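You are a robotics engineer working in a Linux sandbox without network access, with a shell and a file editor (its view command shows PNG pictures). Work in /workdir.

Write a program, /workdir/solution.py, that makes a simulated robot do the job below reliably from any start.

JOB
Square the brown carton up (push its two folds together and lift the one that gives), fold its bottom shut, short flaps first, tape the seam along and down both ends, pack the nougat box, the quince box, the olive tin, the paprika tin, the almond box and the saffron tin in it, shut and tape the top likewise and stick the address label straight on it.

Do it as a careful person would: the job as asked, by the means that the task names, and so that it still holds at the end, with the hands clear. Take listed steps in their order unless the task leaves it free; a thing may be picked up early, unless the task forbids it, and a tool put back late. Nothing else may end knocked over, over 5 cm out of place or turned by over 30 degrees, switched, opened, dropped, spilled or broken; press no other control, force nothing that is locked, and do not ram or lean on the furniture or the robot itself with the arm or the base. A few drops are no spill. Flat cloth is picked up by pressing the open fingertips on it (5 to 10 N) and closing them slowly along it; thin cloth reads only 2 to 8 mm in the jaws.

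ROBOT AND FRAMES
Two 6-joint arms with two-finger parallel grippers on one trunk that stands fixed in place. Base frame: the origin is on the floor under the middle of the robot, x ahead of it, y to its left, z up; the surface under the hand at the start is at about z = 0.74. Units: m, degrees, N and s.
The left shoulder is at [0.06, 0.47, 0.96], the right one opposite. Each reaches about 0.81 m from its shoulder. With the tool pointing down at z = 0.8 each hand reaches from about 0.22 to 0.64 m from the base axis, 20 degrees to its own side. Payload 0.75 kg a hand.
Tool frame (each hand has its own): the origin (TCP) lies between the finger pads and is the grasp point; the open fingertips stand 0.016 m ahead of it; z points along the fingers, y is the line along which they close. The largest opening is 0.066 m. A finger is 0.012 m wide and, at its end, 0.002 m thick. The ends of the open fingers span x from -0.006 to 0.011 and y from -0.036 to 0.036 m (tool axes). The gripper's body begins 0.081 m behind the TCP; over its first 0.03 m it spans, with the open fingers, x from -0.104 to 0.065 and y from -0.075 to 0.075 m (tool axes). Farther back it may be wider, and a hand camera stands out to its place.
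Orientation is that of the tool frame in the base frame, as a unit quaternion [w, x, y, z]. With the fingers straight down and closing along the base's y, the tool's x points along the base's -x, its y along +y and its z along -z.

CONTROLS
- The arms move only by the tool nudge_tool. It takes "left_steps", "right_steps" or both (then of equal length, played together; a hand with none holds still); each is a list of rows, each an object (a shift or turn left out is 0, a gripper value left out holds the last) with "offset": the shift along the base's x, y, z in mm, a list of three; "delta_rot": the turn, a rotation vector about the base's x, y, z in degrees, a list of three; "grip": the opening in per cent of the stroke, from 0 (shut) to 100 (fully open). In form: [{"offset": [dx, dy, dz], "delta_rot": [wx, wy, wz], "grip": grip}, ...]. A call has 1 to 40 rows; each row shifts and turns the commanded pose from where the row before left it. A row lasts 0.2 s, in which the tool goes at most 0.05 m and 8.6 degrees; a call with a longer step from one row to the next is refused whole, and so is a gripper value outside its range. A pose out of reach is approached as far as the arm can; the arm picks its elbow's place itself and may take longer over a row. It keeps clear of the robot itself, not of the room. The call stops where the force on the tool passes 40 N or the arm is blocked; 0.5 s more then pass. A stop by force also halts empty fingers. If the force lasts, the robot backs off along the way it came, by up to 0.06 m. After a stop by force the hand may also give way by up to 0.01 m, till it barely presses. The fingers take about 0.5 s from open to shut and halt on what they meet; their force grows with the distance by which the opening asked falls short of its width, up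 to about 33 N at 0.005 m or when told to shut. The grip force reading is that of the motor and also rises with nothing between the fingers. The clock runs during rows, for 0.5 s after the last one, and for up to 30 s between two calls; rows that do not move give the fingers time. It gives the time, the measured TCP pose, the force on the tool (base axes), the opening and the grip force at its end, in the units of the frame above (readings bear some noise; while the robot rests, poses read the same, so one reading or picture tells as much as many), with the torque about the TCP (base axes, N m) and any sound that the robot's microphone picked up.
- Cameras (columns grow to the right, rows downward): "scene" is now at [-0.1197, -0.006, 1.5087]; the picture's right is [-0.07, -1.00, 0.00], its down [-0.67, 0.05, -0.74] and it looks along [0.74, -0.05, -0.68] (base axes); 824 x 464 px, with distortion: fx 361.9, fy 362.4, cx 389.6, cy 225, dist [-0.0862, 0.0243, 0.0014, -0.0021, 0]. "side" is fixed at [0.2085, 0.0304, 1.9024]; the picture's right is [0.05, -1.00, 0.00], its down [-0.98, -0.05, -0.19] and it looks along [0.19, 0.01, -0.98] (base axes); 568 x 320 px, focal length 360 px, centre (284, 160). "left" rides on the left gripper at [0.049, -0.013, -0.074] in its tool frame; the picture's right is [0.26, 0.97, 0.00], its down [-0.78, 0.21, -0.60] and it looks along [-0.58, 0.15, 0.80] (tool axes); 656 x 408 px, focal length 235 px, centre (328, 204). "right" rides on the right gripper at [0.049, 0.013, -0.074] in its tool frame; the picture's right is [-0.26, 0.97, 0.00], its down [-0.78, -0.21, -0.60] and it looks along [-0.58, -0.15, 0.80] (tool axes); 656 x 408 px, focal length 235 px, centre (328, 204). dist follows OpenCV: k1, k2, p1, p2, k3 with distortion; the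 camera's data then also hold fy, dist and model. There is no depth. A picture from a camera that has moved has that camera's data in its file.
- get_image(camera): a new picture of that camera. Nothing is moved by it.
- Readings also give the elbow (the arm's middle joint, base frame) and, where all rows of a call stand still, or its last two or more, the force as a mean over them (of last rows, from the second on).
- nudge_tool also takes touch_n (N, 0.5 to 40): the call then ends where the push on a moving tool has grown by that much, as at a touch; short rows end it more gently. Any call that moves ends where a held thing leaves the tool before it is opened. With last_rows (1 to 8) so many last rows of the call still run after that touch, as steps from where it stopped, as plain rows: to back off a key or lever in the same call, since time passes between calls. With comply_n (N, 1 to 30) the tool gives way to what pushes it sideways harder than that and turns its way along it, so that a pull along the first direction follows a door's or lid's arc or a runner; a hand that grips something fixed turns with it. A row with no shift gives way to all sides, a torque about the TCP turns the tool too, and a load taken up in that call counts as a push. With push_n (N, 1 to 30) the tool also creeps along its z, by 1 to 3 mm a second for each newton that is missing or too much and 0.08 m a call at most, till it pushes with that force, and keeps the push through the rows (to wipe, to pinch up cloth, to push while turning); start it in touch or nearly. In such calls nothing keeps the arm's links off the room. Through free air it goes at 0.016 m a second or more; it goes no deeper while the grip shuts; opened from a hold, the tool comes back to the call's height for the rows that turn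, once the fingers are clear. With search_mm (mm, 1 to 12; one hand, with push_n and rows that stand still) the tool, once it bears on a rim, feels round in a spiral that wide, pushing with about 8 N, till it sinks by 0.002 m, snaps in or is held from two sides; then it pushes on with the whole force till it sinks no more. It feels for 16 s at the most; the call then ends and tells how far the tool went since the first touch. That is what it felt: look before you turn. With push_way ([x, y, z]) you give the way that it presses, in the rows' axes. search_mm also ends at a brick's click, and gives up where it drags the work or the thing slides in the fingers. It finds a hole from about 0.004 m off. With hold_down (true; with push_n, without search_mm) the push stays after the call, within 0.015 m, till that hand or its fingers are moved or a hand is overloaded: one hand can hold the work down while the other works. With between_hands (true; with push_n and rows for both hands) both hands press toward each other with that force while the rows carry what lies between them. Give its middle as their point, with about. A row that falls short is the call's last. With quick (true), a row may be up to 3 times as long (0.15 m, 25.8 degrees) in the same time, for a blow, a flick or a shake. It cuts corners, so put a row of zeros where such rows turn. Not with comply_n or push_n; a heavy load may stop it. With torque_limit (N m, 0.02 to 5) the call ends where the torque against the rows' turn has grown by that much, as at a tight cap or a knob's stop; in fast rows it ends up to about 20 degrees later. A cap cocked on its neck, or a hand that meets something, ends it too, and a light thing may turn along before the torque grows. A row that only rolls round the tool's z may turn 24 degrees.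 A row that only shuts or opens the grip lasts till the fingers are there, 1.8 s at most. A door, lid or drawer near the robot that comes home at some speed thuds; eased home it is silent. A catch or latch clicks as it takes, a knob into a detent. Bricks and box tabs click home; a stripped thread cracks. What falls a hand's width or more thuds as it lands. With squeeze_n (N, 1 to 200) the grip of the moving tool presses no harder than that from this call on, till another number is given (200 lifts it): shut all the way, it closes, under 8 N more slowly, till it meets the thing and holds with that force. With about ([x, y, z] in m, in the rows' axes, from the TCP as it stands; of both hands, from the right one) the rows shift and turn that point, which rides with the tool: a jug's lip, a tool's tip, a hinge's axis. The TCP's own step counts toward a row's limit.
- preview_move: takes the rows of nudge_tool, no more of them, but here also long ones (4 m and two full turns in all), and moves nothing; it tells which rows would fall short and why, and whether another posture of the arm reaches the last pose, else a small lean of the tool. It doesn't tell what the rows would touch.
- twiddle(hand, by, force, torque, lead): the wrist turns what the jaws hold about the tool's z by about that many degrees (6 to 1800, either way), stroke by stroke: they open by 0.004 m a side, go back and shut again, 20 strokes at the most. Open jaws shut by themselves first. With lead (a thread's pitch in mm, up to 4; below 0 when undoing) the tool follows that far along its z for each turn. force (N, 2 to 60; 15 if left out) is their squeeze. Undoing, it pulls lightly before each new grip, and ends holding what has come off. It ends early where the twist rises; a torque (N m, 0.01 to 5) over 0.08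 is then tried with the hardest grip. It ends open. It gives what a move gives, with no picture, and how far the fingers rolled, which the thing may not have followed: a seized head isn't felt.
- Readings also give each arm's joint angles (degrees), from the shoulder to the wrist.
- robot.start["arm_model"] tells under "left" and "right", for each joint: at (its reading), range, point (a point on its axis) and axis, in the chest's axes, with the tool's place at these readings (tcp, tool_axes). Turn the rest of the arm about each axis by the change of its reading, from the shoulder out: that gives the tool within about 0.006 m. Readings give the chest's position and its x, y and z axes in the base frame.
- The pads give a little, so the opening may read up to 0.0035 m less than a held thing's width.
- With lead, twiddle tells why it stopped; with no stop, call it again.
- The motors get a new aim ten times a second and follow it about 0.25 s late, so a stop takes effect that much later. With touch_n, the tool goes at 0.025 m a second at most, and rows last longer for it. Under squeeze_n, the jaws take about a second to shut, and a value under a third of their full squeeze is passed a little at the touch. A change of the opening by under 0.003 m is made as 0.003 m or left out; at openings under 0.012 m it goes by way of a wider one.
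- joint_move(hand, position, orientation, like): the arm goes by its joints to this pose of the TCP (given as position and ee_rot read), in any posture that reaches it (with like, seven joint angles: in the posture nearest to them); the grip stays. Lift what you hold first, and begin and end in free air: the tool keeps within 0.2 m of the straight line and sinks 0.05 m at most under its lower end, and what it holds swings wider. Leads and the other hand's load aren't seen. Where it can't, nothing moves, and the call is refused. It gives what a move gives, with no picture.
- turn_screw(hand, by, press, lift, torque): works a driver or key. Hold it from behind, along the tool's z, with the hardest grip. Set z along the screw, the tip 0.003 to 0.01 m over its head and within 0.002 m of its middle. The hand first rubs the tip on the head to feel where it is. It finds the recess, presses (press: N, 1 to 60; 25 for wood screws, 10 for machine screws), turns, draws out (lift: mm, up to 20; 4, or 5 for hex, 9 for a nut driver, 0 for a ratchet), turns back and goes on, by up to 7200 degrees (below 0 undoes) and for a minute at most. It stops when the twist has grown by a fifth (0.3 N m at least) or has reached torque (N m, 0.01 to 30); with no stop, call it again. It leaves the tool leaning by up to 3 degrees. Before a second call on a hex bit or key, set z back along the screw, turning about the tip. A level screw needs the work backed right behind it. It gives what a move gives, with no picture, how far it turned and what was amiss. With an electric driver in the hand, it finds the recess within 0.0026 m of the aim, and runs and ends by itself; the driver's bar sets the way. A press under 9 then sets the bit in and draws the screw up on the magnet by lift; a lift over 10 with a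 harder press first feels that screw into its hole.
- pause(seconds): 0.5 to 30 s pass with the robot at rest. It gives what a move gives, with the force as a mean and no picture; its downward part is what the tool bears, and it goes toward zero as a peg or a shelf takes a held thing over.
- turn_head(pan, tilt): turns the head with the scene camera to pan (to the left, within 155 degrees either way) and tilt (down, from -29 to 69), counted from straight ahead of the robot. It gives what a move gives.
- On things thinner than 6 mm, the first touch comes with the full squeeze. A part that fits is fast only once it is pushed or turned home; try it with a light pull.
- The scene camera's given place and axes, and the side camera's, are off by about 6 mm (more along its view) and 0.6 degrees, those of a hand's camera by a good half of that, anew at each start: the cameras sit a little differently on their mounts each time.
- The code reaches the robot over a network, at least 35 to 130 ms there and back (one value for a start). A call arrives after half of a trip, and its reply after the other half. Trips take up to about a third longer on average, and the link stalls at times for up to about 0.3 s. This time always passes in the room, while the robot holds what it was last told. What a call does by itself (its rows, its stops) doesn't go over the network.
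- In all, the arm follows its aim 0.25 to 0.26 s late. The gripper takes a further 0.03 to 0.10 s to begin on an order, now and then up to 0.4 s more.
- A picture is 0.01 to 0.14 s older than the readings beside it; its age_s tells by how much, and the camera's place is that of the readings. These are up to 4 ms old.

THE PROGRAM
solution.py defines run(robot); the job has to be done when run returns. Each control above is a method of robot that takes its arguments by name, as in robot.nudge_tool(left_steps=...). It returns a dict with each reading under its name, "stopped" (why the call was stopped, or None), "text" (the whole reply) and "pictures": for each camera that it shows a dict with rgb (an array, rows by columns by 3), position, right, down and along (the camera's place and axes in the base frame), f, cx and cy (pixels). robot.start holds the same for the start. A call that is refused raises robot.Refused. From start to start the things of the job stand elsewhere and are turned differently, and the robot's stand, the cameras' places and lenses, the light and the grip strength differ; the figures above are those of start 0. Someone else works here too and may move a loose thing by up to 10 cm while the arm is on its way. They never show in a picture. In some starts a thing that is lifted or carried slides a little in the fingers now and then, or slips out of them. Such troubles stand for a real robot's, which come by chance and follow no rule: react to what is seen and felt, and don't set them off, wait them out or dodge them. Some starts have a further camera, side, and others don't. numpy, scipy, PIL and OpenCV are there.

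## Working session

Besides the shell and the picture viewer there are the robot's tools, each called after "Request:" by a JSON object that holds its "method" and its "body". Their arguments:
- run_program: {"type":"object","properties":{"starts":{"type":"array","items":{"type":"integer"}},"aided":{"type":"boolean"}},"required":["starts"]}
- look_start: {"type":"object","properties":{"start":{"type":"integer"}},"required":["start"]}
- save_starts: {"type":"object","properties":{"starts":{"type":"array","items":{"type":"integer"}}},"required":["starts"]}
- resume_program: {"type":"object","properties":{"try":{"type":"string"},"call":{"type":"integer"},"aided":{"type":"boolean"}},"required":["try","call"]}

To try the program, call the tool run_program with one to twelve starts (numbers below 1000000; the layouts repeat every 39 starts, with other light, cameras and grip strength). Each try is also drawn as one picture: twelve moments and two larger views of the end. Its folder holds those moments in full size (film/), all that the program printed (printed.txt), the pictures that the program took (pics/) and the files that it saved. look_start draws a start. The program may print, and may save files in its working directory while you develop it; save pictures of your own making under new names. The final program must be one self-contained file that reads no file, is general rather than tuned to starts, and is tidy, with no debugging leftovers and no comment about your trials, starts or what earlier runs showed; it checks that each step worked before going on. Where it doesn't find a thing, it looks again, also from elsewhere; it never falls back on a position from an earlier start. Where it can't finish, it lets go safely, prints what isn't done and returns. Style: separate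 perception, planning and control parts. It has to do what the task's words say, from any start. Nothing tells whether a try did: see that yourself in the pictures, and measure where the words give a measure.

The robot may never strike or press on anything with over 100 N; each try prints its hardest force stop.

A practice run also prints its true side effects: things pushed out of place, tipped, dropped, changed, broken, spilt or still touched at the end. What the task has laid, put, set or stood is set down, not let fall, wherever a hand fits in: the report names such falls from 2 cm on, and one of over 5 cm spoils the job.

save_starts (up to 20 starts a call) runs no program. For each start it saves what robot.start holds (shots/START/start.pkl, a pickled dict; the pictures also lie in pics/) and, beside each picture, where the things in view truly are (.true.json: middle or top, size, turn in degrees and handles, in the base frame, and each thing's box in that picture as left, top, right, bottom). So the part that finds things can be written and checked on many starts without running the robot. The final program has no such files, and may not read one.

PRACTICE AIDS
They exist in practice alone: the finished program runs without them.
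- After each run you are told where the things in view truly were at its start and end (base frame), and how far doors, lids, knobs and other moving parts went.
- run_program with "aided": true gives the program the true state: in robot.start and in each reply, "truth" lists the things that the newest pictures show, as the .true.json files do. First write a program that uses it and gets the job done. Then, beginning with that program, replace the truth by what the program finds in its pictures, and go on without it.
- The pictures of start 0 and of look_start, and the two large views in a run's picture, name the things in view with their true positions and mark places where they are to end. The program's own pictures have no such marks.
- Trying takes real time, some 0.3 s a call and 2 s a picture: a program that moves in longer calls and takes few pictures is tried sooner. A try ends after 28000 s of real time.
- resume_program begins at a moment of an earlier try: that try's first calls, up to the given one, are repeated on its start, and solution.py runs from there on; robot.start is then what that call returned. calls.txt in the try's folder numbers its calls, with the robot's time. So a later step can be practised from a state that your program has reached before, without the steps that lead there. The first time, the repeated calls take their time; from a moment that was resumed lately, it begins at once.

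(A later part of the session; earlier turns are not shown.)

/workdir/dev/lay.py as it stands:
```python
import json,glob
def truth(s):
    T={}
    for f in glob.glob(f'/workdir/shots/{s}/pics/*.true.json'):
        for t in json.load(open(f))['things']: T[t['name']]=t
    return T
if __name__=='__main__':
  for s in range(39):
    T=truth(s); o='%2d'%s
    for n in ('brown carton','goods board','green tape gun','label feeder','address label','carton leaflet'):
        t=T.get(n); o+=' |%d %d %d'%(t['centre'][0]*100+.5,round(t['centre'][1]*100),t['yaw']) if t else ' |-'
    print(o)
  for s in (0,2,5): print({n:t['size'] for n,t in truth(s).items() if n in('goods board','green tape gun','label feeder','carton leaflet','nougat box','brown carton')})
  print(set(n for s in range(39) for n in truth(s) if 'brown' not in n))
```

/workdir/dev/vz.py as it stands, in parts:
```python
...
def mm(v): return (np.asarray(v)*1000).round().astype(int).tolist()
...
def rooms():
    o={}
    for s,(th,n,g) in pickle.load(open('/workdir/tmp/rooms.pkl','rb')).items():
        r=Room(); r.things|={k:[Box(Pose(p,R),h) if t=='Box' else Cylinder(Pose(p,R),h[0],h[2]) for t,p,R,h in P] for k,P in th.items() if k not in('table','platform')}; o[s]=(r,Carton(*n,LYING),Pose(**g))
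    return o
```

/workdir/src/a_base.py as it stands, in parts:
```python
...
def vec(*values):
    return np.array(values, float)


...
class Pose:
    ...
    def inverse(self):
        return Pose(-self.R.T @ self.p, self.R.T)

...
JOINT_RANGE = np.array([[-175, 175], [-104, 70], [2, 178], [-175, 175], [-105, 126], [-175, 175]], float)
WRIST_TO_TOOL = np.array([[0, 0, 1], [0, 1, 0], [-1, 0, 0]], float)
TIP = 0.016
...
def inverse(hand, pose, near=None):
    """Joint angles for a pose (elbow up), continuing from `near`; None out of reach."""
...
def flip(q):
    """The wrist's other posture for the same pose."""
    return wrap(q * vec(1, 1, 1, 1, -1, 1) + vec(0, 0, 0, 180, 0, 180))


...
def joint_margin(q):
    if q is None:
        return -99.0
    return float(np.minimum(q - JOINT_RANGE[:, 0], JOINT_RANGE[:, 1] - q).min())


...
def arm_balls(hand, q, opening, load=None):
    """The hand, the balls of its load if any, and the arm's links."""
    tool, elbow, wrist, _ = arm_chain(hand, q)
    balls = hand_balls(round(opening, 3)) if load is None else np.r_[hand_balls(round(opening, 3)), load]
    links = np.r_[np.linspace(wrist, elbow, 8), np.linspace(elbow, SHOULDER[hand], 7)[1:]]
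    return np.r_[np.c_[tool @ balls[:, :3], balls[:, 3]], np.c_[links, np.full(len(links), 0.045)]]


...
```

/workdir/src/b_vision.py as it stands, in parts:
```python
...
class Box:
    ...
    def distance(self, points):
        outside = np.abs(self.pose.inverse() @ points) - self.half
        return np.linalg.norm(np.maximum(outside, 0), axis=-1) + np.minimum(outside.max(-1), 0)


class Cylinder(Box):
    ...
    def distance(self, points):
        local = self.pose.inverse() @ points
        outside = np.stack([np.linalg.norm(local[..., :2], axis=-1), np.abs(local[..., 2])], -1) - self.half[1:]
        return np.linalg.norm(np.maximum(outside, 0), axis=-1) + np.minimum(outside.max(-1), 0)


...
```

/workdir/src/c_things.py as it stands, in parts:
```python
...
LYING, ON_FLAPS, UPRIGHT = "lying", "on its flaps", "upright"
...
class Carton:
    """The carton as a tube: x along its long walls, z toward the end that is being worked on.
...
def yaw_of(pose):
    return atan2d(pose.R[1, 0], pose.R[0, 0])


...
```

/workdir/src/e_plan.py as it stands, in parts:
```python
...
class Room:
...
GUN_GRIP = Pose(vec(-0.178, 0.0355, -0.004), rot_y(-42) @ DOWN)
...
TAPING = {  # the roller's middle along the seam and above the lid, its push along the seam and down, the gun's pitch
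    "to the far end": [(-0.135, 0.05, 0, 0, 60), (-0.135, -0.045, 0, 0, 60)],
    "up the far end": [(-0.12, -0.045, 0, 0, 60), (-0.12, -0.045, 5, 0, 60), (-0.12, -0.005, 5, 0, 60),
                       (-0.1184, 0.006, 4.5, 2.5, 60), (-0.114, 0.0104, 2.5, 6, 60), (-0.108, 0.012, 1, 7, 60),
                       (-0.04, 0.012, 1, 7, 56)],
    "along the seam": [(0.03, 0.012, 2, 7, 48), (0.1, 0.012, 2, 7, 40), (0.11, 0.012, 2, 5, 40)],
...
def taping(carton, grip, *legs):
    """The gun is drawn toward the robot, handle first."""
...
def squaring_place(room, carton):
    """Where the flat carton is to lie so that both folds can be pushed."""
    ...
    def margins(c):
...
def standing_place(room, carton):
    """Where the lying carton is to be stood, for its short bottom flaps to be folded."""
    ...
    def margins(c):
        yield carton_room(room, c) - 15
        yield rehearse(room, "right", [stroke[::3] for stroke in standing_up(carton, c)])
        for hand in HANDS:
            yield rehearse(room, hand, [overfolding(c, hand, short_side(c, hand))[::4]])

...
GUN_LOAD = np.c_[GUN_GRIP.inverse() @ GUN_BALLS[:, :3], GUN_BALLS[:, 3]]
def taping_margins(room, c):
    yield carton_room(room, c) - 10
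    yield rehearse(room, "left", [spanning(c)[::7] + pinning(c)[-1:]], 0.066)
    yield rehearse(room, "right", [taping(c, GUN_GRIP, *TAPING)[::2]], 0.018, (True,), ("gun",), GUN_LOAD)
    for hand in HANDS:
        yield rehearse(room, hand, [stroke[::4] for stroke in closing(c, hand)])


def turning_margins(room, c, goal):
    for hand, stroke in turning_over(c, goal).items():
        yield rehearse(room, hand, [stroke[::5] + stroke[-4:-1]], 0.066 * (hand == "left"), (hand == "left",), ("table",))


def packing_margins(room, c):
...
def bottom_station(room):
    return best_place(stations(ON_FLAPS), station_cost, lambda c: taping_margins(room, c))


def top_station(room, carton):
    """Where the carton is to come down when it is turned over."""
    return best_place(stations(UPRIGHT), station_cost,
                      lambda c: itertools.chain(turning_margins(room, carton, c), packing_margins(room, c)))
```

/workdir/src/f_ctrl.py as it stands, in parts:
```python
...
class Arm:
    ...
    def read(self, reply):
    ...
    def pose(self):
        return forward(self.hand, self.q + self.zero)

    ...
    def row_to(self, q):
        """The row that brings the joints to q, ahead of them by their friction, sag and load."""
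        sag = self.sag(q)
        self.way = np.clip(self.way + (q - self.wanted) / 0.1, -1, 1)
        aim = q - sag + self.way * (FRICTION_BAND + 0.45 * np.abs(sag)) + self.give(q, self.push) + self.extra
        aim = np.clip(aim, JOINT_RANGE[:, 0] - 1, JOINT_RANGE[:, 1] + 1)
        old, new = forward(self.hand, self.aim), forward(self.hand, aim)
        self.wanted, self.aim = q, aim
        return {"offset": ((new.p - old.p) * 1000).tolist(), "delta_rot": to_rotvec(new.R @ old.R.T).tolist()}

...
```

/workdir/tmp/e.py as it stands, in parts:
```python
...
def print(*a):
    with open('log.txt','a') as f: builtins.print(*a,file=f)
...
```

```bash
cd /workdir && nproc && cat > tmp/pl.py <<'E'
from vz import *
from multiprocessing import Pool
R=rooms()
import builtins
def bp(places,cost,margins,enough=12):
    p=best_place0(places,cost,margins,enough); LAST[:]=[np.round(list(margins(p))).astype(int).tolist()]; return p
best_place0=best_place; LAST=[]
best_place=bp
def one(s):
    room,c,g=R[s]; o='%2d %s'%(s,(c.numbers[:3]*(100,100,1)).round().astype(int))
    t=time.process_time(); p=squaring_place(room,c); o+=' sq %s %s %.0fs'%('-' if p is c else (p.numbers[:3]*(100,100,1)).round().astype(int),LAST[0],time.process_time()-t)
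    ly=Carton(*(p.middle[:2]+p.u*0)[:2]+p.u[:2]*.065,p.yaw,90,LYING)
    t=time.process_time(); p=standing_place(room,ly); o+=' st %s %s %.0fs'%((p.numbers[:3]*(100,100,1)).round().astype(int),LAST[0],time.process_time()-t)
    t=time.process_time(); p=bottom_station(room); o+=' bo %s %s %.0fs'%((p.numbers[:3]*(100,100,1)).round().astype(int),LAST[0],time.process_time()-t)
    t=time.process_time(); p=top_station(room,p); o+=' to %s %s %.0fs'%((p.numbers[:3]*(100,100,1)).round().astype(int),LAST[0],time.process_time()-t)
    return o
if __name__=='__main__':
    for o in Pool().imap(one,[int(a) for a in sys.argv[1:]] or range(39)): print(o,flush=True)
E
export PYTHONPATH=dev:$PYTHONPATH OMP_NUM_THREADS=1; time python3 tmp/pl.py 17 0 3 35
```

```text
2multiprocessing.pool.RemoteTraceback: 
"""
Traceback (most recent call last):
  File "/workdir/tmp/pl.py", line 11, in one
    t=time.process_time(); p=squaring_place(room,c); o+=' sq %s %s %.0fs'%('-' if p is c else (p.numbers[:3]*(100,100,1)).round().astype(int),LAST[0],time.process_time()-t)
                                                                                                                                              ~~~~^^^
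IndexError: list index out of range
"""

The above exception was the direct cause of the following exception:

Traceback (most recent call last):
  File "/workdir/tmp/pl.py", line 18, in <module>
    for o in Pool().imap(one,[int(a) for a in sys.argv[1:]] or range(39)): print(o,flush=True)
             ~~~~~~~~~~~^^^^^^^^^^^^^^^^^^^^^^^^^^^^^^^^^^^^^^^^^^^^^^^^^
IndexError: list index out of range

real	0m0.626s
user	0m0.650s
sys	0m0.081s
```

```bash
cd /workdir && sed -i 's/^best_place=bp/import vz; vz.best_place=bp/' tmp/pl.py && export PYTHONPATH=dev:$PYTHONPATH OMP_NUM_THREADS=1; time python3 tmp/pl.py 17 0 3 35
```

```text
multiprocessing.pool.RemoteTraceback: 
"""
Traceback (most recent call last):
  File "/workdir/tmp/pl.py", line 12, in one
    ly=Carton(*(p.middle[:2]+p.u*0)[:2]+p.u[:2]*.065,p.yaw,90,LYING)
                ~~~~~~~~~~~~^~~~~~
ValueError: operands could not be broadcast together with shapes (2,) (3,) 
"""

The above exception was the direct cause of the following exception:

Traceback (most recent call last):
  File "/workdir/tmp/pl.py", line 18, in <module>
    for o in Pool().imap(one,[int(a) for a in sys.argv[1:]] or range(39)): print(o,flush=True)
             ~~~~~~~~~~~^^^^^^^^^^^^^^^^^^^^^^^^^^^^^^^^^^^^^^^^^^^^^^^^^
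ValueError: operands could not be broadcast together with shapes (2,) (3,) 

real	0m0.537s
user	0m0.635s
sys	0m0.079s
```

```bash
cd /workdir && sed -i 's/ly=Carton(.*$/ly=Carton(*(p.middle+p.u*.0)[:2],p.yaw,90,LYING)/' tmp/pl.py && export PYTHONPATH=dev:$PYTHONPATH OMP_NUM_THREADS=1; time python3 tmp/pl.py 17 0 3 35
```

```text
17 [ 40   0 -91] sq [  40    4 -100] [30, 27, 12, 21] 0s st [ 39   0 -90] [47, 18, 38, 38] 0s bo [ 37 -12  25] [12, 17, 11, 17, 36] 1s to [37  3 18] [3, 9, 41, 1, 3, 8, 33, 26, 13, 34, 34, 18, 24, 3] 3s
 0 [ 43   1 -74] sq [ 42   4 -80] [45, 15, 19, 103] 0s st [ 39   0 -90] [78, 16, 38, 38] 0s bo [ 37 -12  25] [18, 17, 11, 17, 36] 1s to [37  1 18] [3, 11, 55, 2, 3, 8, 35, 21, 14, 35, 35, 18, 24, 3] 3s
 3 [  31   -8 -119] sq [  44    0 -100] [16, 18, 15, 77] 0s st [ 39   0 -90] [87, 18, 38, 38] 0s bo [ 37 -12  25] [44, 17, 11, 17, 36] 1s to [37 -2 18] [3, 11, 55, 3, 3, 7, 38, 9, 15, 32, 38, 18, 23, 3] 3s
35 [ 38  14 -76] sq [  38   12 -100] [23, 20, 14, 68] 1s st [ 39   6 -90] [29, 16, 44, 20] 0s bo [36 -8 32] [1, 28, 2, 17, 33] 1s to [36 -3 18] [-2, -18, 2, 5, 4, 5, 41, 9, 14, 30, 16, 17, 22, -1] 3s
real	0m9.652s
user	0m18.058s
sys	0m0.036s
```

```bash
cd /workdir && cat > tmp/pm.py <<'E'
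from vz import *
import vz
R=rooms()
def rehearse(room, hand, strokes, opening=0.03, flips=(False,), but=(), load=None):
    best=None
    for k,(stroke,fl) in enumerate(itertools.product(strokes,flips)):
        q=inverse(hand,stroke[0][0]); Q=[flip(q) if fl and q is not None else q]
        for p,_ in stroke[1:]: Q.append(None if Q[-1] is None else inverse(hand,p,Q[-1]))
        if Q[-1] is None: r=(-99,'unreach')
        else:
            L=[]
            for i,q in enumerate(Q):
                m=np.minimum(q-JOINT_RANGE[:,0],JOINT_RANGE[:,1]-q); L+=[(m.min(),'j%d@%d'%(m.argmin(),i)),(abs(q[4])-10,'sing@%d'%i),(q[2]-30,'elbow@%d'%i)]
                B=arm_balls(hand,q,opening,load)[:-12]
                for n,parts in room.things.items():
                    if n not in ('carton',*but):
                        d=np.min([p.distance(B[:,:3]) for p in parts],0)-B[:,3]; L.append((1000*d.min(),'%s b%d@%d'%(n,d.argmin(),i)))
            L.sort(); r=(L[0][0],'; '.join('%d %s'%l for l in L[:1]+[l for l in L if l[1].split('@')[0][:4]!=L[0][1].split('@')[0][:4]][:1]))
        if best is None or r[0]>best[0]: best=(r[0],r[1],k)
    print('  ',sys._getframe(1).f_lineno-base,hand,best[2],best[1]); return best[0]
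base=0
vz.rehearse=rehearse
room,c,g=R[int(sys.argv[1])]
a=Carton(*eval(sys.argv[2]),90,ON_FLAPS); b=Carton(*eval(sys.argv[3]),90,UPRIGHT)
print('bottom',list(taping_margins(room,a))[0]); print('turn'); list(turning_margins(room,a,b)); print('pack'); list(packing_margins(room,b))
E
export PYTHONPATH=dev:$PYTHONPATH OMP_NUM_THREADS=1; python3 tmp/pm.py 17 .385,-.03,32 .385,-.03,32; python3 - <<'E'
import sys; sys.path.insert(0,'dev')
from vz import *
r,c,g=rooms()[17]
for n,P in r.things.items(): print(n,[(mm(p.pose.p),mm(p.half),round(yaw_of(p.pose))) for p in P])
E
```

```text
   1438 left 0 22 sing@2; 35 j1@1
   1439 right 0 -8 j5@8; 2 elbow@0
   1441 left 2 21 sing@3; 47 j1@3
   1441 right 2 41 sing@3; 46 j1@3
bottom 18.50962752217618
turn
   1446 left 0 1 j5@0; 10 platform b25@7
   1446 right 0 -4 gun b22@7; 12 leaflet b16@7
pack
   1438 left 0 17 sing@2; 30 j1@1
   1439 right 0 -39 j5@8; 18 table b25@8
   1441 left 2 12 sing@1; 42 j1@3
   1441 right 2 36 sing@3; 37 j1@1
   1452 left 0 20 elbow@0; 24 j1@2
   1453 left 0 12 sing@2; 46 j1@0
   1452 right 0 21 sing@2; 32 j5@3
   1453 right 0 28 j1@2; 34 elbow@0
   1455 left 0 8 elbow@0; 15 j1@3
   1455 left 0 17 elbow@0; 19 j1@3
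   1456 right 0 19 sing@0; 35 platform b16@3
table [([500, 0, 370], [1500, 2000, 370], 0)]
platform [([-62, 0, 410], [238, 700, 410], 0)]
leaflet [([641, 11, 873], [3, 210, 158], -12)]
board [([516, 428, 745], [100, 150, 5], 78)]
nougat box [([415, 449, 762], [50, 21, 12], 79)]
quince box [([484, 383, 767], [33, 23, 17], 79)]
olive tin [([503, 485, 765], [33, 22, 15], 79)]
paprika tin [([560, 358, 770], [25, 18, 20], 79)]
almond box [([582, 469, 768], [30, 20, 18], 79)]
saffron tin [([634, 401, 762], [21, 17, 12], 79)]
gun [([442, -254, 769], [38, 38, 26], -1), ([318, -278, 769], [64, 9, 16], -1), ([442, -254, 769], [54, 54, 25], -1), ([461, -303, 769], [98, 25, 29], -1)]
feeder [([437, -415, 816], [45, 30, 0], 0), ([480, -415, 777], [54, 59, 37], 0)]
```

```bash
cd /workdir && python3 - <<'E'
import sys; sys.path.insert(0,'dev')
from vz import *
for st in (ON_FLAPS,UPRIGHT):
  c=Carton(.385,-.03,32,90,st); S=taping(c,GUN_GRIP,*TAPING); q=flip(inverse('right',S[0][0])); print(st)
  for i,(p,_) in enumerate(S):
    q=inverse('right',p,q)
    if i in(0,1,4,8,9,10,13,14,16,19): print(i,mm(p.p),q.round())
E
ls runs | tail -30; grep -l roller runs/*/log.txt | tail -5
```

```text
on its flaps
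0 [448, 14, 1131] [  38.   39.   33. -134.  -78.  -95.]
1 [448, 14, 1036] [  38.   35.   58. -128.  -63. -112.]
4 [435, 6, 1076] [  38.   31.   57. -130.  -66. -108.]
8 [357, -43, 1088] [  40.   10.   89. -125.  -56. -119.]
9 [279, -92, 1077] [  43.   -8.  116. -115.  -46. -136.]
10 [202, -140, 1063] [  48.  -26.  137. -105.  -36. -149.]
13 [176, -156, 1047] [  51.  -32.  145.  -99.  -32. -155.]
14 [178, -155, 1032] [  51.  -29.  147.  -93.  -32. -163.]
16 [181, -153, 992] [  51.  -23.  151.  -76.  -33. -183.]
19 [186, -150, 1125] [  49.  -31.  126. -127.  -47. -116.]
upright
0 [448, 14, 1062] [  38.   35.   53. -130.  -66. -108.]
1 [448, 14, 967] [  38.   38.   67. -123.  -57. -123.]
4 [435, 6, 1007] [  38.   33.   68. -125.  -59. -119.]
8 [357, -43, 1019] [  40.   13.   98. -117.  -50. -133.]
9 [279, -92, 1008] [  43.   -3.  124. -101.  -41. -155.]
10 [202, -140, 994] [  48.  -18.  146.  -81.  -35. -178.]
13 [176, -156, 978] [  51.  -21.  153.  -70.  -34. -190.]
14 [178, -155, 963] [  51.  -18.  154.  -64.  -36. -198.]
16 [181, -153, 923] [  51.   -7.  157.  -51.  -43. -215.]
19 [186, -150, 1056] [  49.  -28.  137. -114.  -40. -134.]
046_start17
047_start17
048_start17
049_start17
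050_start17
051_start17
052_start17
053_start17
054_start17
055_start17
056_start17
057_start17
058_start17
059_start17
060_start17
061_start17
062_start17
063_start17
064_start17
065_start17
066_start17
067_start17
068_start17
069_start17
070_start17
071_start14
071_start17
071_start2
071_start3
071_start35
runs/057_start17/log.txt
runs/058_start17/log.txt
runs/068_start17/log.txt
runs/069_start17/log.txt
runs/070_start17/log.txt
```

```bash
cd /workdir && for r in 057 058 068 069 070; do echo == $r; cut -c1-170 runs/${r}_start17/log.txt | grep -v "^choose" | head -26; done; grep -n "def gunpose" -A4 dev/*.py tmp/*.py | head -20; grep -n "def jgo" -A12 dev/*.py tmp/*.py | head -30
```

```text
== 057
[0.424, -0.265] 0
0.0218
t285 r:[385, -285, 959] sh[1, 3, 6] F[0, 1, -6] w21.8  
   K mid [380, -17, 858] u -147 v [0.0, -0.01, -1.0] th 87.2 bb:90 fb:90 lb:90 rb:90 err 1 7
t294 roller [493, 56, 861] sh [-1, 1, 3] F [6, 5, -4] M [-18, 24, 1] w21.8 Lsh [2, 1, 2] 
t301 roller [418, 7, 925] sh [-5, -2, -5] F [9, 10, 3] M [-10, 16, -7] w21.8 Lsh [3, 2, 2] 
   K mid [380, -18, 859] u -147 v [0.01, 0.0, -1.0] th 87.2 bb:90 fb:90 lb:90 rb:90 err 1 8
   K mid [370, -16, 859] u -152 v [-0.0, -0.0, -1.0] th 87.2 bb:90 fb:90 rb:90 err 1 7
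t307 l:[309, 16, 926] sh[0, -1, 2] F[-1, 0, 18] w66.0  
   K mid [371, -17, 859] u -152 v [-0.0, 0.0, -1.0] th 87.2 bb:90 fb:90 rb:90 err 1 7
t314 roller [254, -78, 903] sh [7, 2, 6] F [0, -1, -3] M [-17, 39, 2] w21.8 Lsh [-1, -1, 2] 
[ 68.  -29.9 144.   78.7  14.4  33.1]
t316 roller [253, -73, 886] sh [13, -1, 4] F [-7, -4, 1] M [-56, 77, -37] w22.1 Lsh [-1, -1, 2] 
   gun ([193, -113, 1009], 27.0, 90, [[118, -151, 1053]], [864, 1153]) expect [187, -111, 1014] [115, -151, 1060] M [-56.  77. -37.] []
t317 roller [258, -75, 853] sh [8, 1, 2] F [-7, -4, 1] M [-52, 93, -25] w21.8 Lsh [-2, -2, 2] 
   gun ([196, -115, 974], 26.0, 90, [[120, -152, 1019]], [831, 1118]) expect [190, -112, 981] [118, -152, 1026] M [-52.  93. -25.] []
[ 67.2 -22.  150.6 124.3  19.4 -15.2]
== 058
   K mid [372, -16, 858] u -151 v [-0.0, -0.0, -1.0] th 87.2 bb:90 fb:90 lb:90 rb:90 err 1 7
t319 roller [252, -82, 854] sh [2, 1, 0] F [2, 3, -4] M [-7, 26, 8] w21.8 Lsh [-2, -1, 2] 
   gun ([187, -122, 975], 25.0, 89, [[111, -158, 1018]], [831, 1118]) expect [182, -118, 981] [108, -158, 1025] M [-7. 26.  8.] []
[ 69.4 -24.2 152.  127.2  17.1 -17.9]
t320 roller [238, -89, 852] sh [2, 1, 2] F [1, 2, -5] M [-8, 25, 5] w21.8 Lsh [-2, -1, 2] 
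   gun ([179, -127, 976], 25.0, 90, [[104, -163, 1022]], [830, 1122]) expect [173, -124, 982] [101, -162, 1030] M [-8. 25.  5.] []
[ 70.9 -26.7 152.3 121.1  14.6  -8.7]
t322 roller [234, -88, 892] sh [2, -2, -3] F [-2, 2, -4] M [-7, 22, -6] w21.8 Lsh [-2, -1, 2] 
   gun ([179, -125, 1019], 26.0, 90, [[105, -161, 1068]], [871, 1167]) expect [173, -122, 1024] [102, -161, 1074] M [-7. 22. -6.] []
[ 70.1 -32.1 145.8  72.4  14.   42.1]
t324 roller [239, -88, 952] sh [2, 0, -3] F [-1, -1, -6] M [-4, 19, -4] w21.8 Lsh [-2, -1, 2] 
   gun ([189, -119, 1083], 26.0, 90, [[118, -154, 1135]], [931, 1234]) expect [184, -118, 1087] [115, -155, 1141] M [-4. 19. -4.] []
[ 66.2 -33.7 132.6  40.   27.2  77. ]
   K mid [372, -16, 858] u -151 v [-0.0, -0.0, -1.0] th 87.2 bb:90 fb:90 lb:90 rb:90 err 1 7
== 068
   K mid [392, 10, 790] u 29 v [-0.0, 0.0, 1.0] th 87.2 bt:-74 ft:-71 lt:-1 rt:-1 err 1 8
{'left': array([ 39.3,  37.9,  57.2,   8.1,  66.5, -24.2]), 'right': array([  69.4,   12.6,   99.1,  -17.9,   52.7, -130.2])}
t616 l:[502, 74, 906] sh[1, 0, 0] F[-4, 3, -1] w0.5 r:[266, -58, 904] sh[1, 1, 0] F[0, 4, 0] w0.0  
t619 l:[464, 56, 899] sh[-11, -8, -6] F[8, -2, 2] w0.0 r:[317, -26, 890] sh[5, -2, 1] F[-5, -4, 2] w0.0  
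   K mid [392, 12, 790] u 29 v [0.0, 0.0, 1.0] th 87.2 bt:-74 ft:-71 lb:89 lt:41 rt:29 err 1 8
t623 l:[453, 47, 825] sh[1, 1, 1] F[-1, -4, 3] w0.3 r:[325, -29, 826] sh[-1, 2, 1] F[3, 1, 4] w0.0  
   K mid [392, 12, 790] u 29 v [-0.0, 0.0, 1.0] th 87.2 lb:89 lt:135 rb:89 rt:135 err 1 8
   K mid [392, 12, 790] u 29 v [-0.0, 0.0, 1.0] th 87.2 bt:-74 ft:-71 lt:80 rt:81 err 1 8
   K mid [392, 12, 790] u 29 v [-0.0, 0.0, 1.0] th 87.2 bt:-74 ft:-71 lt:80 rt:81 err 1 8
[(np.float64(6.321649207882473), array([ 61.3,  -7. , 138.5, -70.6,  18.8,  88.2])), (23.56334683994048, array([  21.6,   40.7,   65.2,   44.8,   84. , -106.6]))]
t643 l:[313, 155, 851] sh[1, 1, 0] F[1, -3, -2] w0.5 r:[471, -131, 850] sh[0, 0, 0] F[-4, -2, 0] w0.0  
t646 l:[334, 110, 892] sh[-1, 0, 0] F[0, 1, -4] w0.5 r:[445, -85, 894] sh[3, -4, -2] F[2, -1, -3] w0.0  
   K mid [388, 13, 790] u 30 v [0.0, -0.0, 1.0] th 87.2 bb:90 bt:-29 fb:90 ft:-25 lt:80 rt:81 err 1 8
t649 l:[361, 64, 895] sh[0, -4, 4] F[-8, 14, 5] w0.0 r:[432, -45, 901] sh[-11, 6, -2] F[1, -8, 4] w0.0  
   K mid [392, 7, 790] u 32 v [0.0, -0.0, 1.0] th 89.9 bb:90 bt:23 fb:90 ft:23 lt:82 rt:82 err 1 8
t651 l:[378, 36, 857] sh[-3, -2, 3] F[-2, 5, 8] w0.3 r:[419, -22, 858] sh[-13, 9, 1] F[3, -2, 8] w0.0  
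   K mid [399, 1, 790] u 36 v [-0.0, -0.0, 1.0] th 89.9 bb:90 bt:90 fb:90 ft:90 lt:89 rt:89 err 1 9
   K mid [399, 1, 790] u 36 v [-0.0, -0.0, 1.0] th 89.9 bb:90 bt:90 fb:90 ft:90 lt:90 rt:90 err 1 9
[[71, 37, 84, -51, 42, 85], [71, 37, 84, 129, -42, -95]]
   K mid [399, 1, 790] u 36 v [-0.0, -0.0, 1.0] th 89.9 bb:90 bt:90 ft:30 lt:90 rt:90 err 1 8
t661 l:[349, -33, 858] sh[-1, -1, 2] F[-4, 6, 10] w65.8  
t662 l:[349, -33, 857] sh[-1, -1, 3] F[-5, 6, 24] w65.5  
t665 l:[350, -33, 857] sh[-2, -1, 2] F[-4, 5, 23] w65.5  
[0.424, -0.265] 0
0.0224
t678 r:[385, -283, 958] sh[1, 2, 7] F[0, 0, -6] w22.1  
== 069
   K mid [399, 0, 790] u 36 v [0.0, 0.0, 1.0] th 89.9 bt:90 ft:90 lb:89 lt:90 rt:90 err 1 8
[[68, 26, 106, -71, 28, 99], [68, 26, 106, 109, -28, -81]]
   K mid [399, 1, 790] u 36 v [0.0, -0.0, 1.0] th 89.9 bt:86 fb:90 ft:86 lb:89 lt:89 rt:89 err 1 8
t704 l:[333, 23, 857] sh[-1, -1, 2] F[4, -2, 18] w11.4  
   K mid [399, 1, 790] u 36 v [0.0, -0.0, 1.0] th 89.9 bt:86 fb:90 ft:90 lb:89 lt:90 rt:90 err 1 8
t707 roller [368, -18, 847] sh [6, 1, 5] F [3, 2, 0] M [5, -19, 0] w22.1 Lsh [-1, -1, 2] 
t711 roller [302, -69, 837] sh [10, 7, 15] F [3, 1, -4] M [-12, 26, 2] w22.1 Lsh [-2, -1, 2] 
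t713 roller [297, -74, 821] sh [2, 2, 4] F [-1, 1, -1] M [-18, 20, -5] w22.1 Lsh [-1, -1, 2] 
t715 roller [302, -72, 784] sh [-1, 3, 1] F [-2, -2, -1] M [-43, 44, -2] w22.1 Lsh [-1, -1, 2] 
t718 roller [287, -80, 901] sh [-2, -1, -1] F [0, 0, -6] M [-12, 17, -5] w22.1 Lsh [-1, 0, 2] 
True [  46.4   -9.7  130.7  127.8  -39.3 -100.1]
t731 r:[382, -282, 765] sh[-1, 1, 0] F[-2, -2, 3] w22.1  
{'name': 'green tape gun', 'centre': [0.418, -0.266, 0.769], 'size': [0.307, 0.125, 0.058], 'yaw': 3.0, 'tilt': 0, 'foot_top_z': [0.74, 0.798], 'handles': [[0.325, -0.287
   K mid [399, 0, 790] u 36 v [0.0, -0.0, 1.0] th 89.9 bt:38 fb:90 ft:40 lt:85 rt:85 err 1 7
== 070
   K mid [399, 1, 790] u 36 v [0.0, 0.0, 1.0] th 89.9 bt:90 ft:90 lb:89 lt:90 rt:90 err 1 8
t688 roller [508, 77, 790] sh [1, 2, 5] F [1, 2, -3] M [-14, 21, 2] w22.1 Lsh [-2, 0, 2] 
   gun ([490, 66, 950], 35.0, 90, [[437, 30, 1020]], [786, 1113]) expect [489, 64, 949] [440, 29, 1021] M [-9. 17.  5.] []
t693 roller [489, 71, 827] sh [7, 0, 8] F [3, 3, -7] M [23, -22, 6] w22.1 Lsh [-2, 0, 2] 
t695 roller [489, 61, 834] sh [-3, 2, 18] F [10, 8, -4] M [41, -51, 8] w22.4 Lsh [-2, 0, 2] 
t697 roller [443, 19, 848] sh [-12, 4, 4] F [12, 9, 2] M [0, 4, -1] w22.6 Lsh [-2, 0, 2] 
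   gun ([416, 1, 994], 35.0, 91, [[357, -39, 1058]], [834, 1155]) expect [415, 0, 993] [361, -36, 1061] M [ 0.  4. -1.] []
   K mid [399, 0, 790] u 36 v [0.0, 0.0, 1.0] th 89.9 bt:90 ft:90 lb:89 lt:90 rt:90 err 1 8
[[68, 26, 106, -71, 28, 99], [68, 26, 106, 109, -28, -81]]
   K mid [399, 0, 790] u 36 v [-0.0, -0.0, 1.0] th 89.9 bt:90 fb:90 ft:90 lb:89 lt:90 rt:90 err 2 8
t706 l:[334, 24, 857] sh[-1, -2, 2] F[-1, 0, 23] w11.7  
   K mid [399, 0, 790] u 36 v [-0.0, -0.0, 1.0] th 89.9 bt:90 fb:90 ft:90 lb:89 lt:90 rt:90 err 2 8
t709 roller [368, -17, 847] sh [6, 0, 5] F [3, 2, 3] M [27, -49, 7] w22.4 Lsh [-1, -2, 2] 
t712 roller [311, -58, 846] sh [7, 0, 6] F [3, 2, 2] M [38, -53, 6] w22.4 Lsh [-1, -2, 2] 
t714 roller [308, -64, 848] sh [-7, -5, -7] F [-2, -1, 2] M [-5, -6, -4] w22.1 Lsh [-1, -2, 2] 
t716 roller [318, -49, 819] sh [-16, -21, -34] F [-1, 1, 10] M [99, -125, 12] w26.0 Lsh [-1, -2, 2] 
t719 roller [287, -78, 900] sh [-1, -3, 1] F [-1, 0, -7] M [-12, 16, -5] w22.1 Lsh [-1, -2, 3] 
True [  46.    -8.8  129.7  127.9  -39.2 -100.6]
t733 r:[385, -283, 765] sh[1, 1, 0] F[-1, -2, 2] w21.8  
{'name': 'green tape gun', 'centre': [0.431, -0.268, 0.769], 'size': [0.307, 0.125, 0.058], 'yaw': -1.0, 'tilt': 0, 'foot_top_z': [0.74, 0.798], 'handles': [[0.337, -0.28
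   K mid [399, 1, 790] u 36 v [-0.0, -0.0, 1.0] th 89.9 bt:90 fb:90 ft:90 lt:90 rt:90 err 1 7
0.0
t750 r:[415, -415, 882] sh[-2, 0, -1] F[0, 0, -2] w0.0  
   label ([454, -415, 849], [60, 90, 0], -91.0, 41, [820, 878])
t752 r:[416, -415, 946] sh[-2, 0, -2] F[0, 0, -1] w0.0  
   label ([455, -417, 913], [60, 90, 0], -91.0, 42, [883, 942])
dev/dbg.py:66:def gunpose(p,phi,t=-X):
dev/dbg.py-67-    n=-t*cosd(phi)-Z*sind(phi); up=-t*sind(phi)+Z*cosd(phi); return Pose(p,np.c_[n,up,cross(n,up)])
dev/dbg.py-68-def gsay(b,GR,*cams):
dev/dbg.py-69-    b.T.pop('green tape gun',None); b.pic(*(cams or ('scene',))); g=b.T.get('green tape gun'); G=b.right.pose@GR.inverse()
dev/dbg.py-70-    print('   gun',g and (mm(g['centre']),g['yaw'],g['tilt'],[mm(x) for x in g.get('handles',[])],mm(g['foot_top_z'])),'expect',mm(G@vec(-.14,.052,0)),mm(G@vec(-.233,.0355,0)),'M',(b.right.torque*100).round(),[k for k in b.T if 'tape' in k and 'gun' not in k])
dev/dbg.py:59:def jgo(b,h,P,fl=False,**k):
dev/dbg.py-60-    q=inverse(h,P); ok=b.travel({h:flip(q) if fl else q},**k)
dev/dbg.py-61-    if not ok: print('!! jgo',b.arms[h].q,q,[k for k in b.reply if 'reach' in k],b.reply['stopped'])
dev/dbg.py-62-    return ok
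dev/dbg.py-63-SHOTS=[]
dev/dbg.py-64-def shot(b,h):
dev/dbg.py-65-    p=b.pic(h)[0]; SHOTS.append((h,b.arms[h].q.copy(),p)); pickle.dump(SHOTS,open('shots.pkl','wb')); return p
dev/dbg.py-66-def gunpose(p,phi,t=-X):
dev/dbg.py-67-    n=-t*cosd(phi)-Z*sind(phi); up=-t*sind(phi)+Z*cosd(phi); return Pose(p,np.c_[n,up,cross(n,up)])
dev/dbg.py-68-def gsay(b,GR,*cams):
dev/dbg.py-69-    b.T.pop('green tape gun',None); b.pic(*(cams or ('scene',))); g=b.T.get('green tape gun'); G=b.right.pose@GR.inverse()
dev/dbg.py-70-    print('   gun',g and (mm(g['centre']),g['yaw'],g['tilt'],[mm(x) for x in g.get('handles',[])],mm(g['foot_top_z'])),'expect',mm(G@vec(-.14,.052,0)),mm(G@vec(-.233,.0355,0)),'M',(b.right.torque*100).round(),[k for k in b.T if 'tape' in k and 'gun' not in k])
dev/dbg.py-71-def home(b):
```

```bash
cd /workdir && python3 - <<'E'
import re
p='src/e_plan.py'; s=open(p).read()
s=s.replace('0.018, (True,), ("gun",), GUN_LOAD)','0.018, but=("gun",), load=GUN_LOAD)')
open(p,'w').write(s)
p='src/a_base.py'; s=open(p).read()
s=s.replace('''    return float(np.minimum(q - JOINT_RANGE[:, 0], JOINT_RANGE[:, 1] - q).min())''','''    return float((np.minimum(q - JOINT_RANGE[:, 0], JOINT_RANGE[:, 1] - q) + JOINT_SLACK).min())''')
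s=s.replace('WRIST_TO_TOOL =','JOINT_SLACK = vec(0, 0, 0, 0, 0, 7)  # a roll that falls so far short does no harm\nWRIST_TO_TOOL =',1)
open(p,'w').write(s)
p='src/f_ctrl.py'; s=open(p).read()
s=s.replace('''        sag = self.sag(q)
        self.way''','''        q = np.clip(q, JOINT_RANGE[:, 0] + 1, JOINT_RANGE[:, 1] - 1)
        sag = self.sag(q)
        self.way''')
open(p,'w').write(s)
E
export PYTHONPATH=dev:$PYTHONPATH OMP_NUM_THREADS=1; python3 tmp/pm.py 17 .38,-.017,32 .392,.01,29;  time python3 tmp/pl.py | cut -c1-220
```

```text
   1439 left 0 22 sing@2; 38 j1@1
   1440 right 0 -1 elbow@0; 18 sing@7
   1442 left 2 20 sing@3; 49 j1@3
   1442 right 2 40 sing@3; 45 j1@3
bottom 26.05672433037237
turn
   1447 left 0 1 j5@0; 8 platform b25@0
   1447 right 0 13 j1@7; 17 leaflet b16@7
pack
   1439 left 0 11 sing@2; 37 j1@1
   1440 right 0 9 elbow@0; 13 sing@6
   1442 left 2 6 sing@1; 38 j2@0
   1442 right 2 33 sing@3; 36 j1@1
   1453 left 0 25 elbow@0; 28 j1@2
   1454 left 0 10 sing@2; 51 j1@0
   1453 right 0 28 sing@2; 37 j5@3
   1454 right 0 23 elbow@0; 25 j1@2
   1456 left 0 17 table b0@3; 21 j1@3
   1456 left 0 24 table b8@3; 24 j1@3
   1457 right 0 23 sing@0; 36 platform b16@3
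 0 [ 43   1 -74] sq [ 42   4 -80] [45, 15, 19, 103] 0s st [ 39   0 -90] [78, 16, 38, 38] 0s bo [37 -5 32] [55, 25, 17, 24, 33] 0s to [40  0 32] [3, 4, 64, 14, 4, 10, 22, 25, 11, 26, 21, 18, 22, 19] 2s
 1 [  44   -1 -118] sq [  42   -2 -100] [24, 22, 13, 32] 0s st [ 39   0 -90] [94, 18, 38, 38] 0s bo [37 -5 32] [55, 25, 17, 24, 33] 0s to [38 -3 32] [3, 4, 51, 17, 18, 13, 28, 21, 12, 22, 29, 8, 18, 20] 2s
 2 [ 41  -6 -89] sq [  42    0 -110] [-4, 2, 8, -4] 1s st [ 39  -2 -90] [29, 24, 33, 43] 0s bo [37 -5 32] [32, 25, 17, 24, 33] 0s to [37 -5 32] [-9, 17, 30, 20, 17, 15, 31, 21, 13, 20, 33, 5, 15, 21] 3s
 3 [  31   -8 -119] sq [  44    0 -100] [16, 18, 15, 77] 0s st [ 39   0 -90] [87, 18, 38, 38] 0s bo [37 -5 32] [55, 25, 17, 24, 33] 0s to [38 -3 32] [3, 15, 51, 17, 18, 13, 28, 21, 12, 22, 29, 8, 18, 20] 2s
 4 [ 47 -11 -86] sq [ 36 -10 -90] [22, 17, 18, 33] 0s st [ 39  -4 -90] [25, 20, 27, 45] 0s bo [37 -5 32] [16, 25, 17, 24, 33] 0s to [38 -3 32] [3, 15, 3, 17, 18, 13, 28, 21, 12, 22, 29, 8, 18, 20] 2s
 5 [  41   -6 -105] sq [  40   -4 -110] [8, 17, 5, 20] 0s st [ 39   0 -90] [22, 18, 38, 38] 0s bo [37 -5 32] [33, 25, 17, 24, 33] 0s to [38 -3 32] [3, 15, 22, 17, 18, 13, 28, 21, 12, 22, 29, 8, 18, 20] 2s
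 6 [  41   -8 -123] sq [  42   -4 -100] [16, 12, 16, 46] 0s st [ 39   0 -90] [44, 18, 38, 38] 0s bo [37 -5 32] [55, 25, 17, 24, 33] 0s to [38 -3 32] [3, 15, 51, 17, 18, 13, 28, 21, 12, 22, 29, 8, 18, 20] 2s
 7 [ 47  -3 -87] sq [ 38  -2 -80] [41, 10, 23, 10] 0s st [ 39   0 -90] [88, 17, 38, 38] 0s bo [37 -5 32] [55, 25, 17, 24, 33] 0s to [38 -3 32] [3, 15, 43, 17, 18, 13, 28, 21, 12, 22, 29, 8, 18, 20] 2s
 8 [43  3 -9] sq [  36    0 -100] [29, 18, 9, 8] 1s st [ 39   0 -90] [88, 18, 38, 38] 0s bo [37 -5 32] [55, 25, 17, 24, 33] 0s to [38 -3 32] [3, 15, 43, 17, 18, 13, 28, 21, 12, 22, 29, 8, 18, 20] 2s
 9 [ 44   2 -92] sq - [37, 27, 13] 0s st [ 39   0 -90] [91, 18, 38, 38] 0s bo [37 -5 32] [55, 25, 17, 24, 33] 0s to [38  0 32] [3, 6, 51, 15, 13, 11, 25, 29, 10, 25, 26, 18, 24, 21] 2s
10 [ 47  -6 -94] sq [ 36  -6 -90] [12, 12, 14, 11] 0s st [ 39   0 -90] [28, 18, 38, 38] 0s bo [37 -5 32] [55, 25, 17, 24, 33] 0s to [38 -3 32] [3, 15, 50, 17, 18, 13, 28, 21, 12, 22, 29, 8, 18, 20] 2s
11 [ 46   1 -80] sq [ 38   0 -90] [20, 17, 12, 40] 0s st [ 39   0 -90] [75, 18, 38, 38] 0s bo [37 -5 32] [55, 25, 17, 24, 33] 0s to [38  1 32] [3, 9, 51, 15, 6, 11, 24, 31, 9, 27, 21, 18, 24, 21] 2s
12 [  42   -2 -123] sq [  40   -2 -100] [20, 24, 14, 14] 0s st [ 39   0 -90] [88, 18, 38, 38] 0s bo [37 -5 32] [55, 25, 17, 24, 33] 0s to [38 -3 32] [3, 14, 43, 17, 18, 13, 28, 21, 12, 22, 29, 8, 18, 20] 2s
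13 [ 44  -8 -76] sq [ 42  -4 -80] [45, 15, 27, 105] 0s st [ 39   0 -90] [73, 13, 38, 38] 0s bo [37 -5 32] [55, 25, 17, 24, 33] 0s to [38 -3 32] [3, 15, 51, 17, 18, 13, 28, 21, 12, 22, 29, 8, 18, 20] 2s
14 [ 44   0 -98] sq [ 38   0 -90] [53, 19, 19, 17] 0s st [ 39   0 -90] [88, 18, 38, 38] 0s bo [37 -5 32] [55, 25, 17, 24, 33] 0s to [38 -3 32] [3, 15, 43, 17, 18, 13, 28, 21, 12, 22, 29, 8, 18, 20] 2s
15 [ 41  11 -70] sq [  38   12 -100] [23, 27, 14, 83] 1s st [ 39   6 -90] [30, 16, 48, 20] 0s bo [37 -3 32] [17, 24, 11, 23, 33] 0s to [36 -5 18] [3, -15, 2, 6, 3, 5, 43, 0, 15, 28, 20, 9, 19, -1] 3s
16 [  44    7 -104] sq [ 38   8 -80] [35, 12, 12, 15] 0s st [ 39   0 -90] [28, 18, 38, 38] 0s bo [37 -5 32] [44, 25, 17, 24, 33] 0s to [36  6 25] [3, 2, 36, 9, 3, 2, 28, 27, 7, 32, 23, 18, 24, 2] 3s
17 [ 40   0 -91] sq [  40    4 -100] [30, 27, 12, 21] 0s st [ 39   0 -90] [47, 18, 38, 38] 0s bo [37 -5 32] [30, 25, 17, 24, 33] 0s to [38 -2 32] [3, 6, 20, 16, 18, 12, 27, 26, 11, 23, 27, 17, 22, 20] 2s
18 [  44   -9 -111] sq [  42   -4 -100] [37, 19, 16, 61] 0s st [ 39   0 -90] [57, 18, 38, 38] 0s bo [37 -5 32] [55, 25, 17, 24, 33] 0s to [38 -3 32] [3, 15, 51, 17, 18, 13, 28, 21, 12, 22, 29, 8, 18, 20] 2s
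19 [ 46   1 -95] sq [  40    0 -100] [17, 25, 14, 12] 0s st [ 39   0 -90] [87, 18, 38, 38] 0s bo [37 -5 32] [55, 25, 17, 24, 33] 0s to [37 -3 25] [3, 4, 46, 11, 5, 6, 36, 17, 12, 25, 36, 13, 21, 11] 2s
20 [ 41  10 104] sq [ 42   4 -80] [52, 15, 19, 51] 0s st [ 39   0 -90] [100, 16, 38, 38] 0s bo [37 -5 32] [55, 25, 17, 24, 33] 0s to [38 -2 32] [3, 11, 51, 16, 18, 12, 27, 26, 11, 23, 27, 17, 22, 20] 2s
21 [ 44  -4 -81] sq [ 40  -2 -90] [35, 22, 20, 20] 0s st [ 39   0 -90] [86, 18, 38, 38] 0s bo [37 -5 32] [45, 25, 17, 24, 33] 0s to [38 -3 32] [3, 11, 31, 17, 18, 13, 28, 21, 12, 22, 29, 8, 18, 20] 2s
22 [  44    0 -108] sq [  40    2 -100] [40, 26, 13, 32] 0s st [ 39   0 -90] [83, 18, 38, 38] 0s bo [37 -5 32] [55, 25, 17, 24, 33] 0s to [40 -2 32] [3, 10, 56, 15, 12, 11, 24, 20, 12, 24, 25, 11, 20, 19] 2s
23 [  36    0 -116] sq [  38    2 -100] [15, 21, 12, 14] 0s st [ 39   0 -90] [62, 18, 38, 38] 0s bo [37 -5 32] [55, 25, 17, 24, 33] 0s to [40  0 32] [3, 3, 64, 14, 4, 10, 22, 25, 11, 26, 21, 18, 22, 19] 2s
24 [  44   -5 -105] sq - [13, 14, 14] 0s st [ 39   0 -90] [121, 18, 38, 38] 0s bo [37 -5 32] [55, 25, 17, 24, 33] 0s to [38 -3 32] [3, 15, 51, 17, 18, 13, 28, 21, 12, 22, 29, 8, 18, 20] 2s
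25 [ 46   1 -72] sq [ 36   0 -90] [19, 17, 8, 5] 1s st [ 39   0 -90] [68, 18, 38, 38] 0s bo [37 -5 32] [55, 25, 17, 24, 33] 0s to [38  1 32] [3, 10, 43, 15, 6, 11, 24, 31, 9, 27, 21, 18, 24, 21] 2s
26 [  38   -6 -117] sq [  40   -6 -100] [26, 16, 14, 40] 0s st [ 39   0 -90] [33, 18, 38, 38] 0s bo [37 -5 32] [55, 25, 17, 24, 33] 0s to [38 -3 32] [3, 15, 51, 17, 18, 13, 28, 21, 12, 22, 29, 8, 18, 20] 2s
27 [  42    0 -115] sq [  40    0 -100] [20, 25, 14, 13] 0s st [ 39   0 -90] [88, 18, 38, 38] 0s bo [37 -5 32] [55, 25, 17, 24, 33] 0s to [38 -3 32] [3, 14, 43, 17, 18, 13, 28, 21, 12, 22, 29, 8, 18, 20] 2s
28 [ 44  -6 -96] sq [  40   -4 -100] [18, 12, 14, 32] 0s st [ 39   0 -90] [41, 18, 38, 38] 0s bo [37 -5 32] [55, 25, 17, 24, 33] 0s to [38 -3 32] [3, 15, 51, 17, 18, 13, 28, 21, 12, 22, 29, 8, 18, 20] 2s
29 [  39    9 -120] sq [  40    4 -100] [52, 27, 15, 63] 0s st [ 39   0 -90] [76, 18, 38, 38] 0s bo [37 -5 32] [55, 25, 17, 24, 33] 0s to [38  0 32] [3, 7, 51, 15, 13, 11, 25, 29, 10, 25, 26, 18, 24, 21] 2s
30 [ 42  -2 -87] sq [ 42   0 -90] [63, 24, 23, 111] 0s st [ 39   0 -90] [122, 18, 38, 38] 0s bo [37 -5 32] [55, 25, 17, 24, 33] 0s to [38 -3 32] [3, 10, 51, 17, 18, 13, 28, 21, 12, 22, 29, 8, 18, 20] 2s
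31 [ 34  -2 -96] sq [ 38   0 -90] [17, 17, 17, 61] 0s st [ 39   0 -90] [77, 18, 38, 38] 0s bo [37 -5 32] [55, 25, 17, 24, 33] 0s to [38 -2 32] [3, 6, 51, 16, 18, 12, 27, 26, 11, 23, 27, 17, 22, 20] 2s
32 [  46    0 -112] sq [  38    2 -100] [58, 28, 12, 14] 0s st [ 39   0 -90] [126, 18, 38, 38] 0s bo [37 -5 32] [55, 25, 17, 24, 33] 0s to [38 -3 32] [3, 15, 51, 17, 18, 13, 28, 21, 12, 22, 29, 8, 18, 20] 2s
33 [ 41  -4 -65] sq [  36   -4 -100] [21, 21, 9, 9] 0s st [ 39   0 -90] [57, 18, 38, 38] 0s bo [37 -5 32] [55, 25, 17, 24, 33] 0s to [38 -3 32] [3, 15, 43, 17, 18, 13, 28, 21, 12, 22, 29, 8, 18, 20] 2s
34 [ 46   2 -61] sq [ 42   4 -80] [22, 15, 12, 43] 0s st [ 39   0 -90] [79, 16, 38, 38] 0s bo [37 -5 32] [55, 25, 17, 24, 33] 0s to [38  1 32] [3, 10, 51, 15, 6, 11, 24, 31, 9, 27, 21, 18, 24, 21] 2s
35 [ 38  14 -76] sq [  38   12 -100] [23, 20, 14, 68] 1s st [ 39   6 -90] [29, 16, 48, 20] 0s bo [36  0 32] [5, 23, 5, 21, 34] 1s to [36 -5 25] [-2, -18, 4, 13, 3, 8, 39, 17, 12, 24, 15, 10, 19, 2] 3s
36 [ 43 -11 -87] sq [ 36  -8 -80] [6, 4, 4, 7] 1s st [ 39  -6 -90] [22, 16, 20, 48] 0s bo [37 -5 32] [14, 25, 17, 24, 33] 0s to [37 -3 25] [3, 20, 15, 11, 5, 6, 36, 17, 12, 25, 36, 13, 21, 11] 2s
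37 [  39    1 -102] sq - [18, 26, 11] 0s st [ 39   0 -90] [74, 18, 38, 38] 0s bo [37 -5 32] [55, 25, 17, 24, 33] 0s to [38  1 32] [3, 9, 51, 15, 6, 11, 24, 31, 9, 27, 21, 18, 24, 21] 2s
38 [ 37  12 -64] sq [ 40   4 -80] [78, 13, 19, 50] 0s st [ 39   0 -90] [93, 17, 38, 38] 0s bo [37 -5 32] [55, 25, 17, 24, 33] 0s to [40 -2 32] [3, 5, 64, 15, 12, 11, 24, 20, 12, 24, 25, 11, 20, 19] 2s
real	0m49.966s
user	1m37.767s
sys	0m0.063s
```

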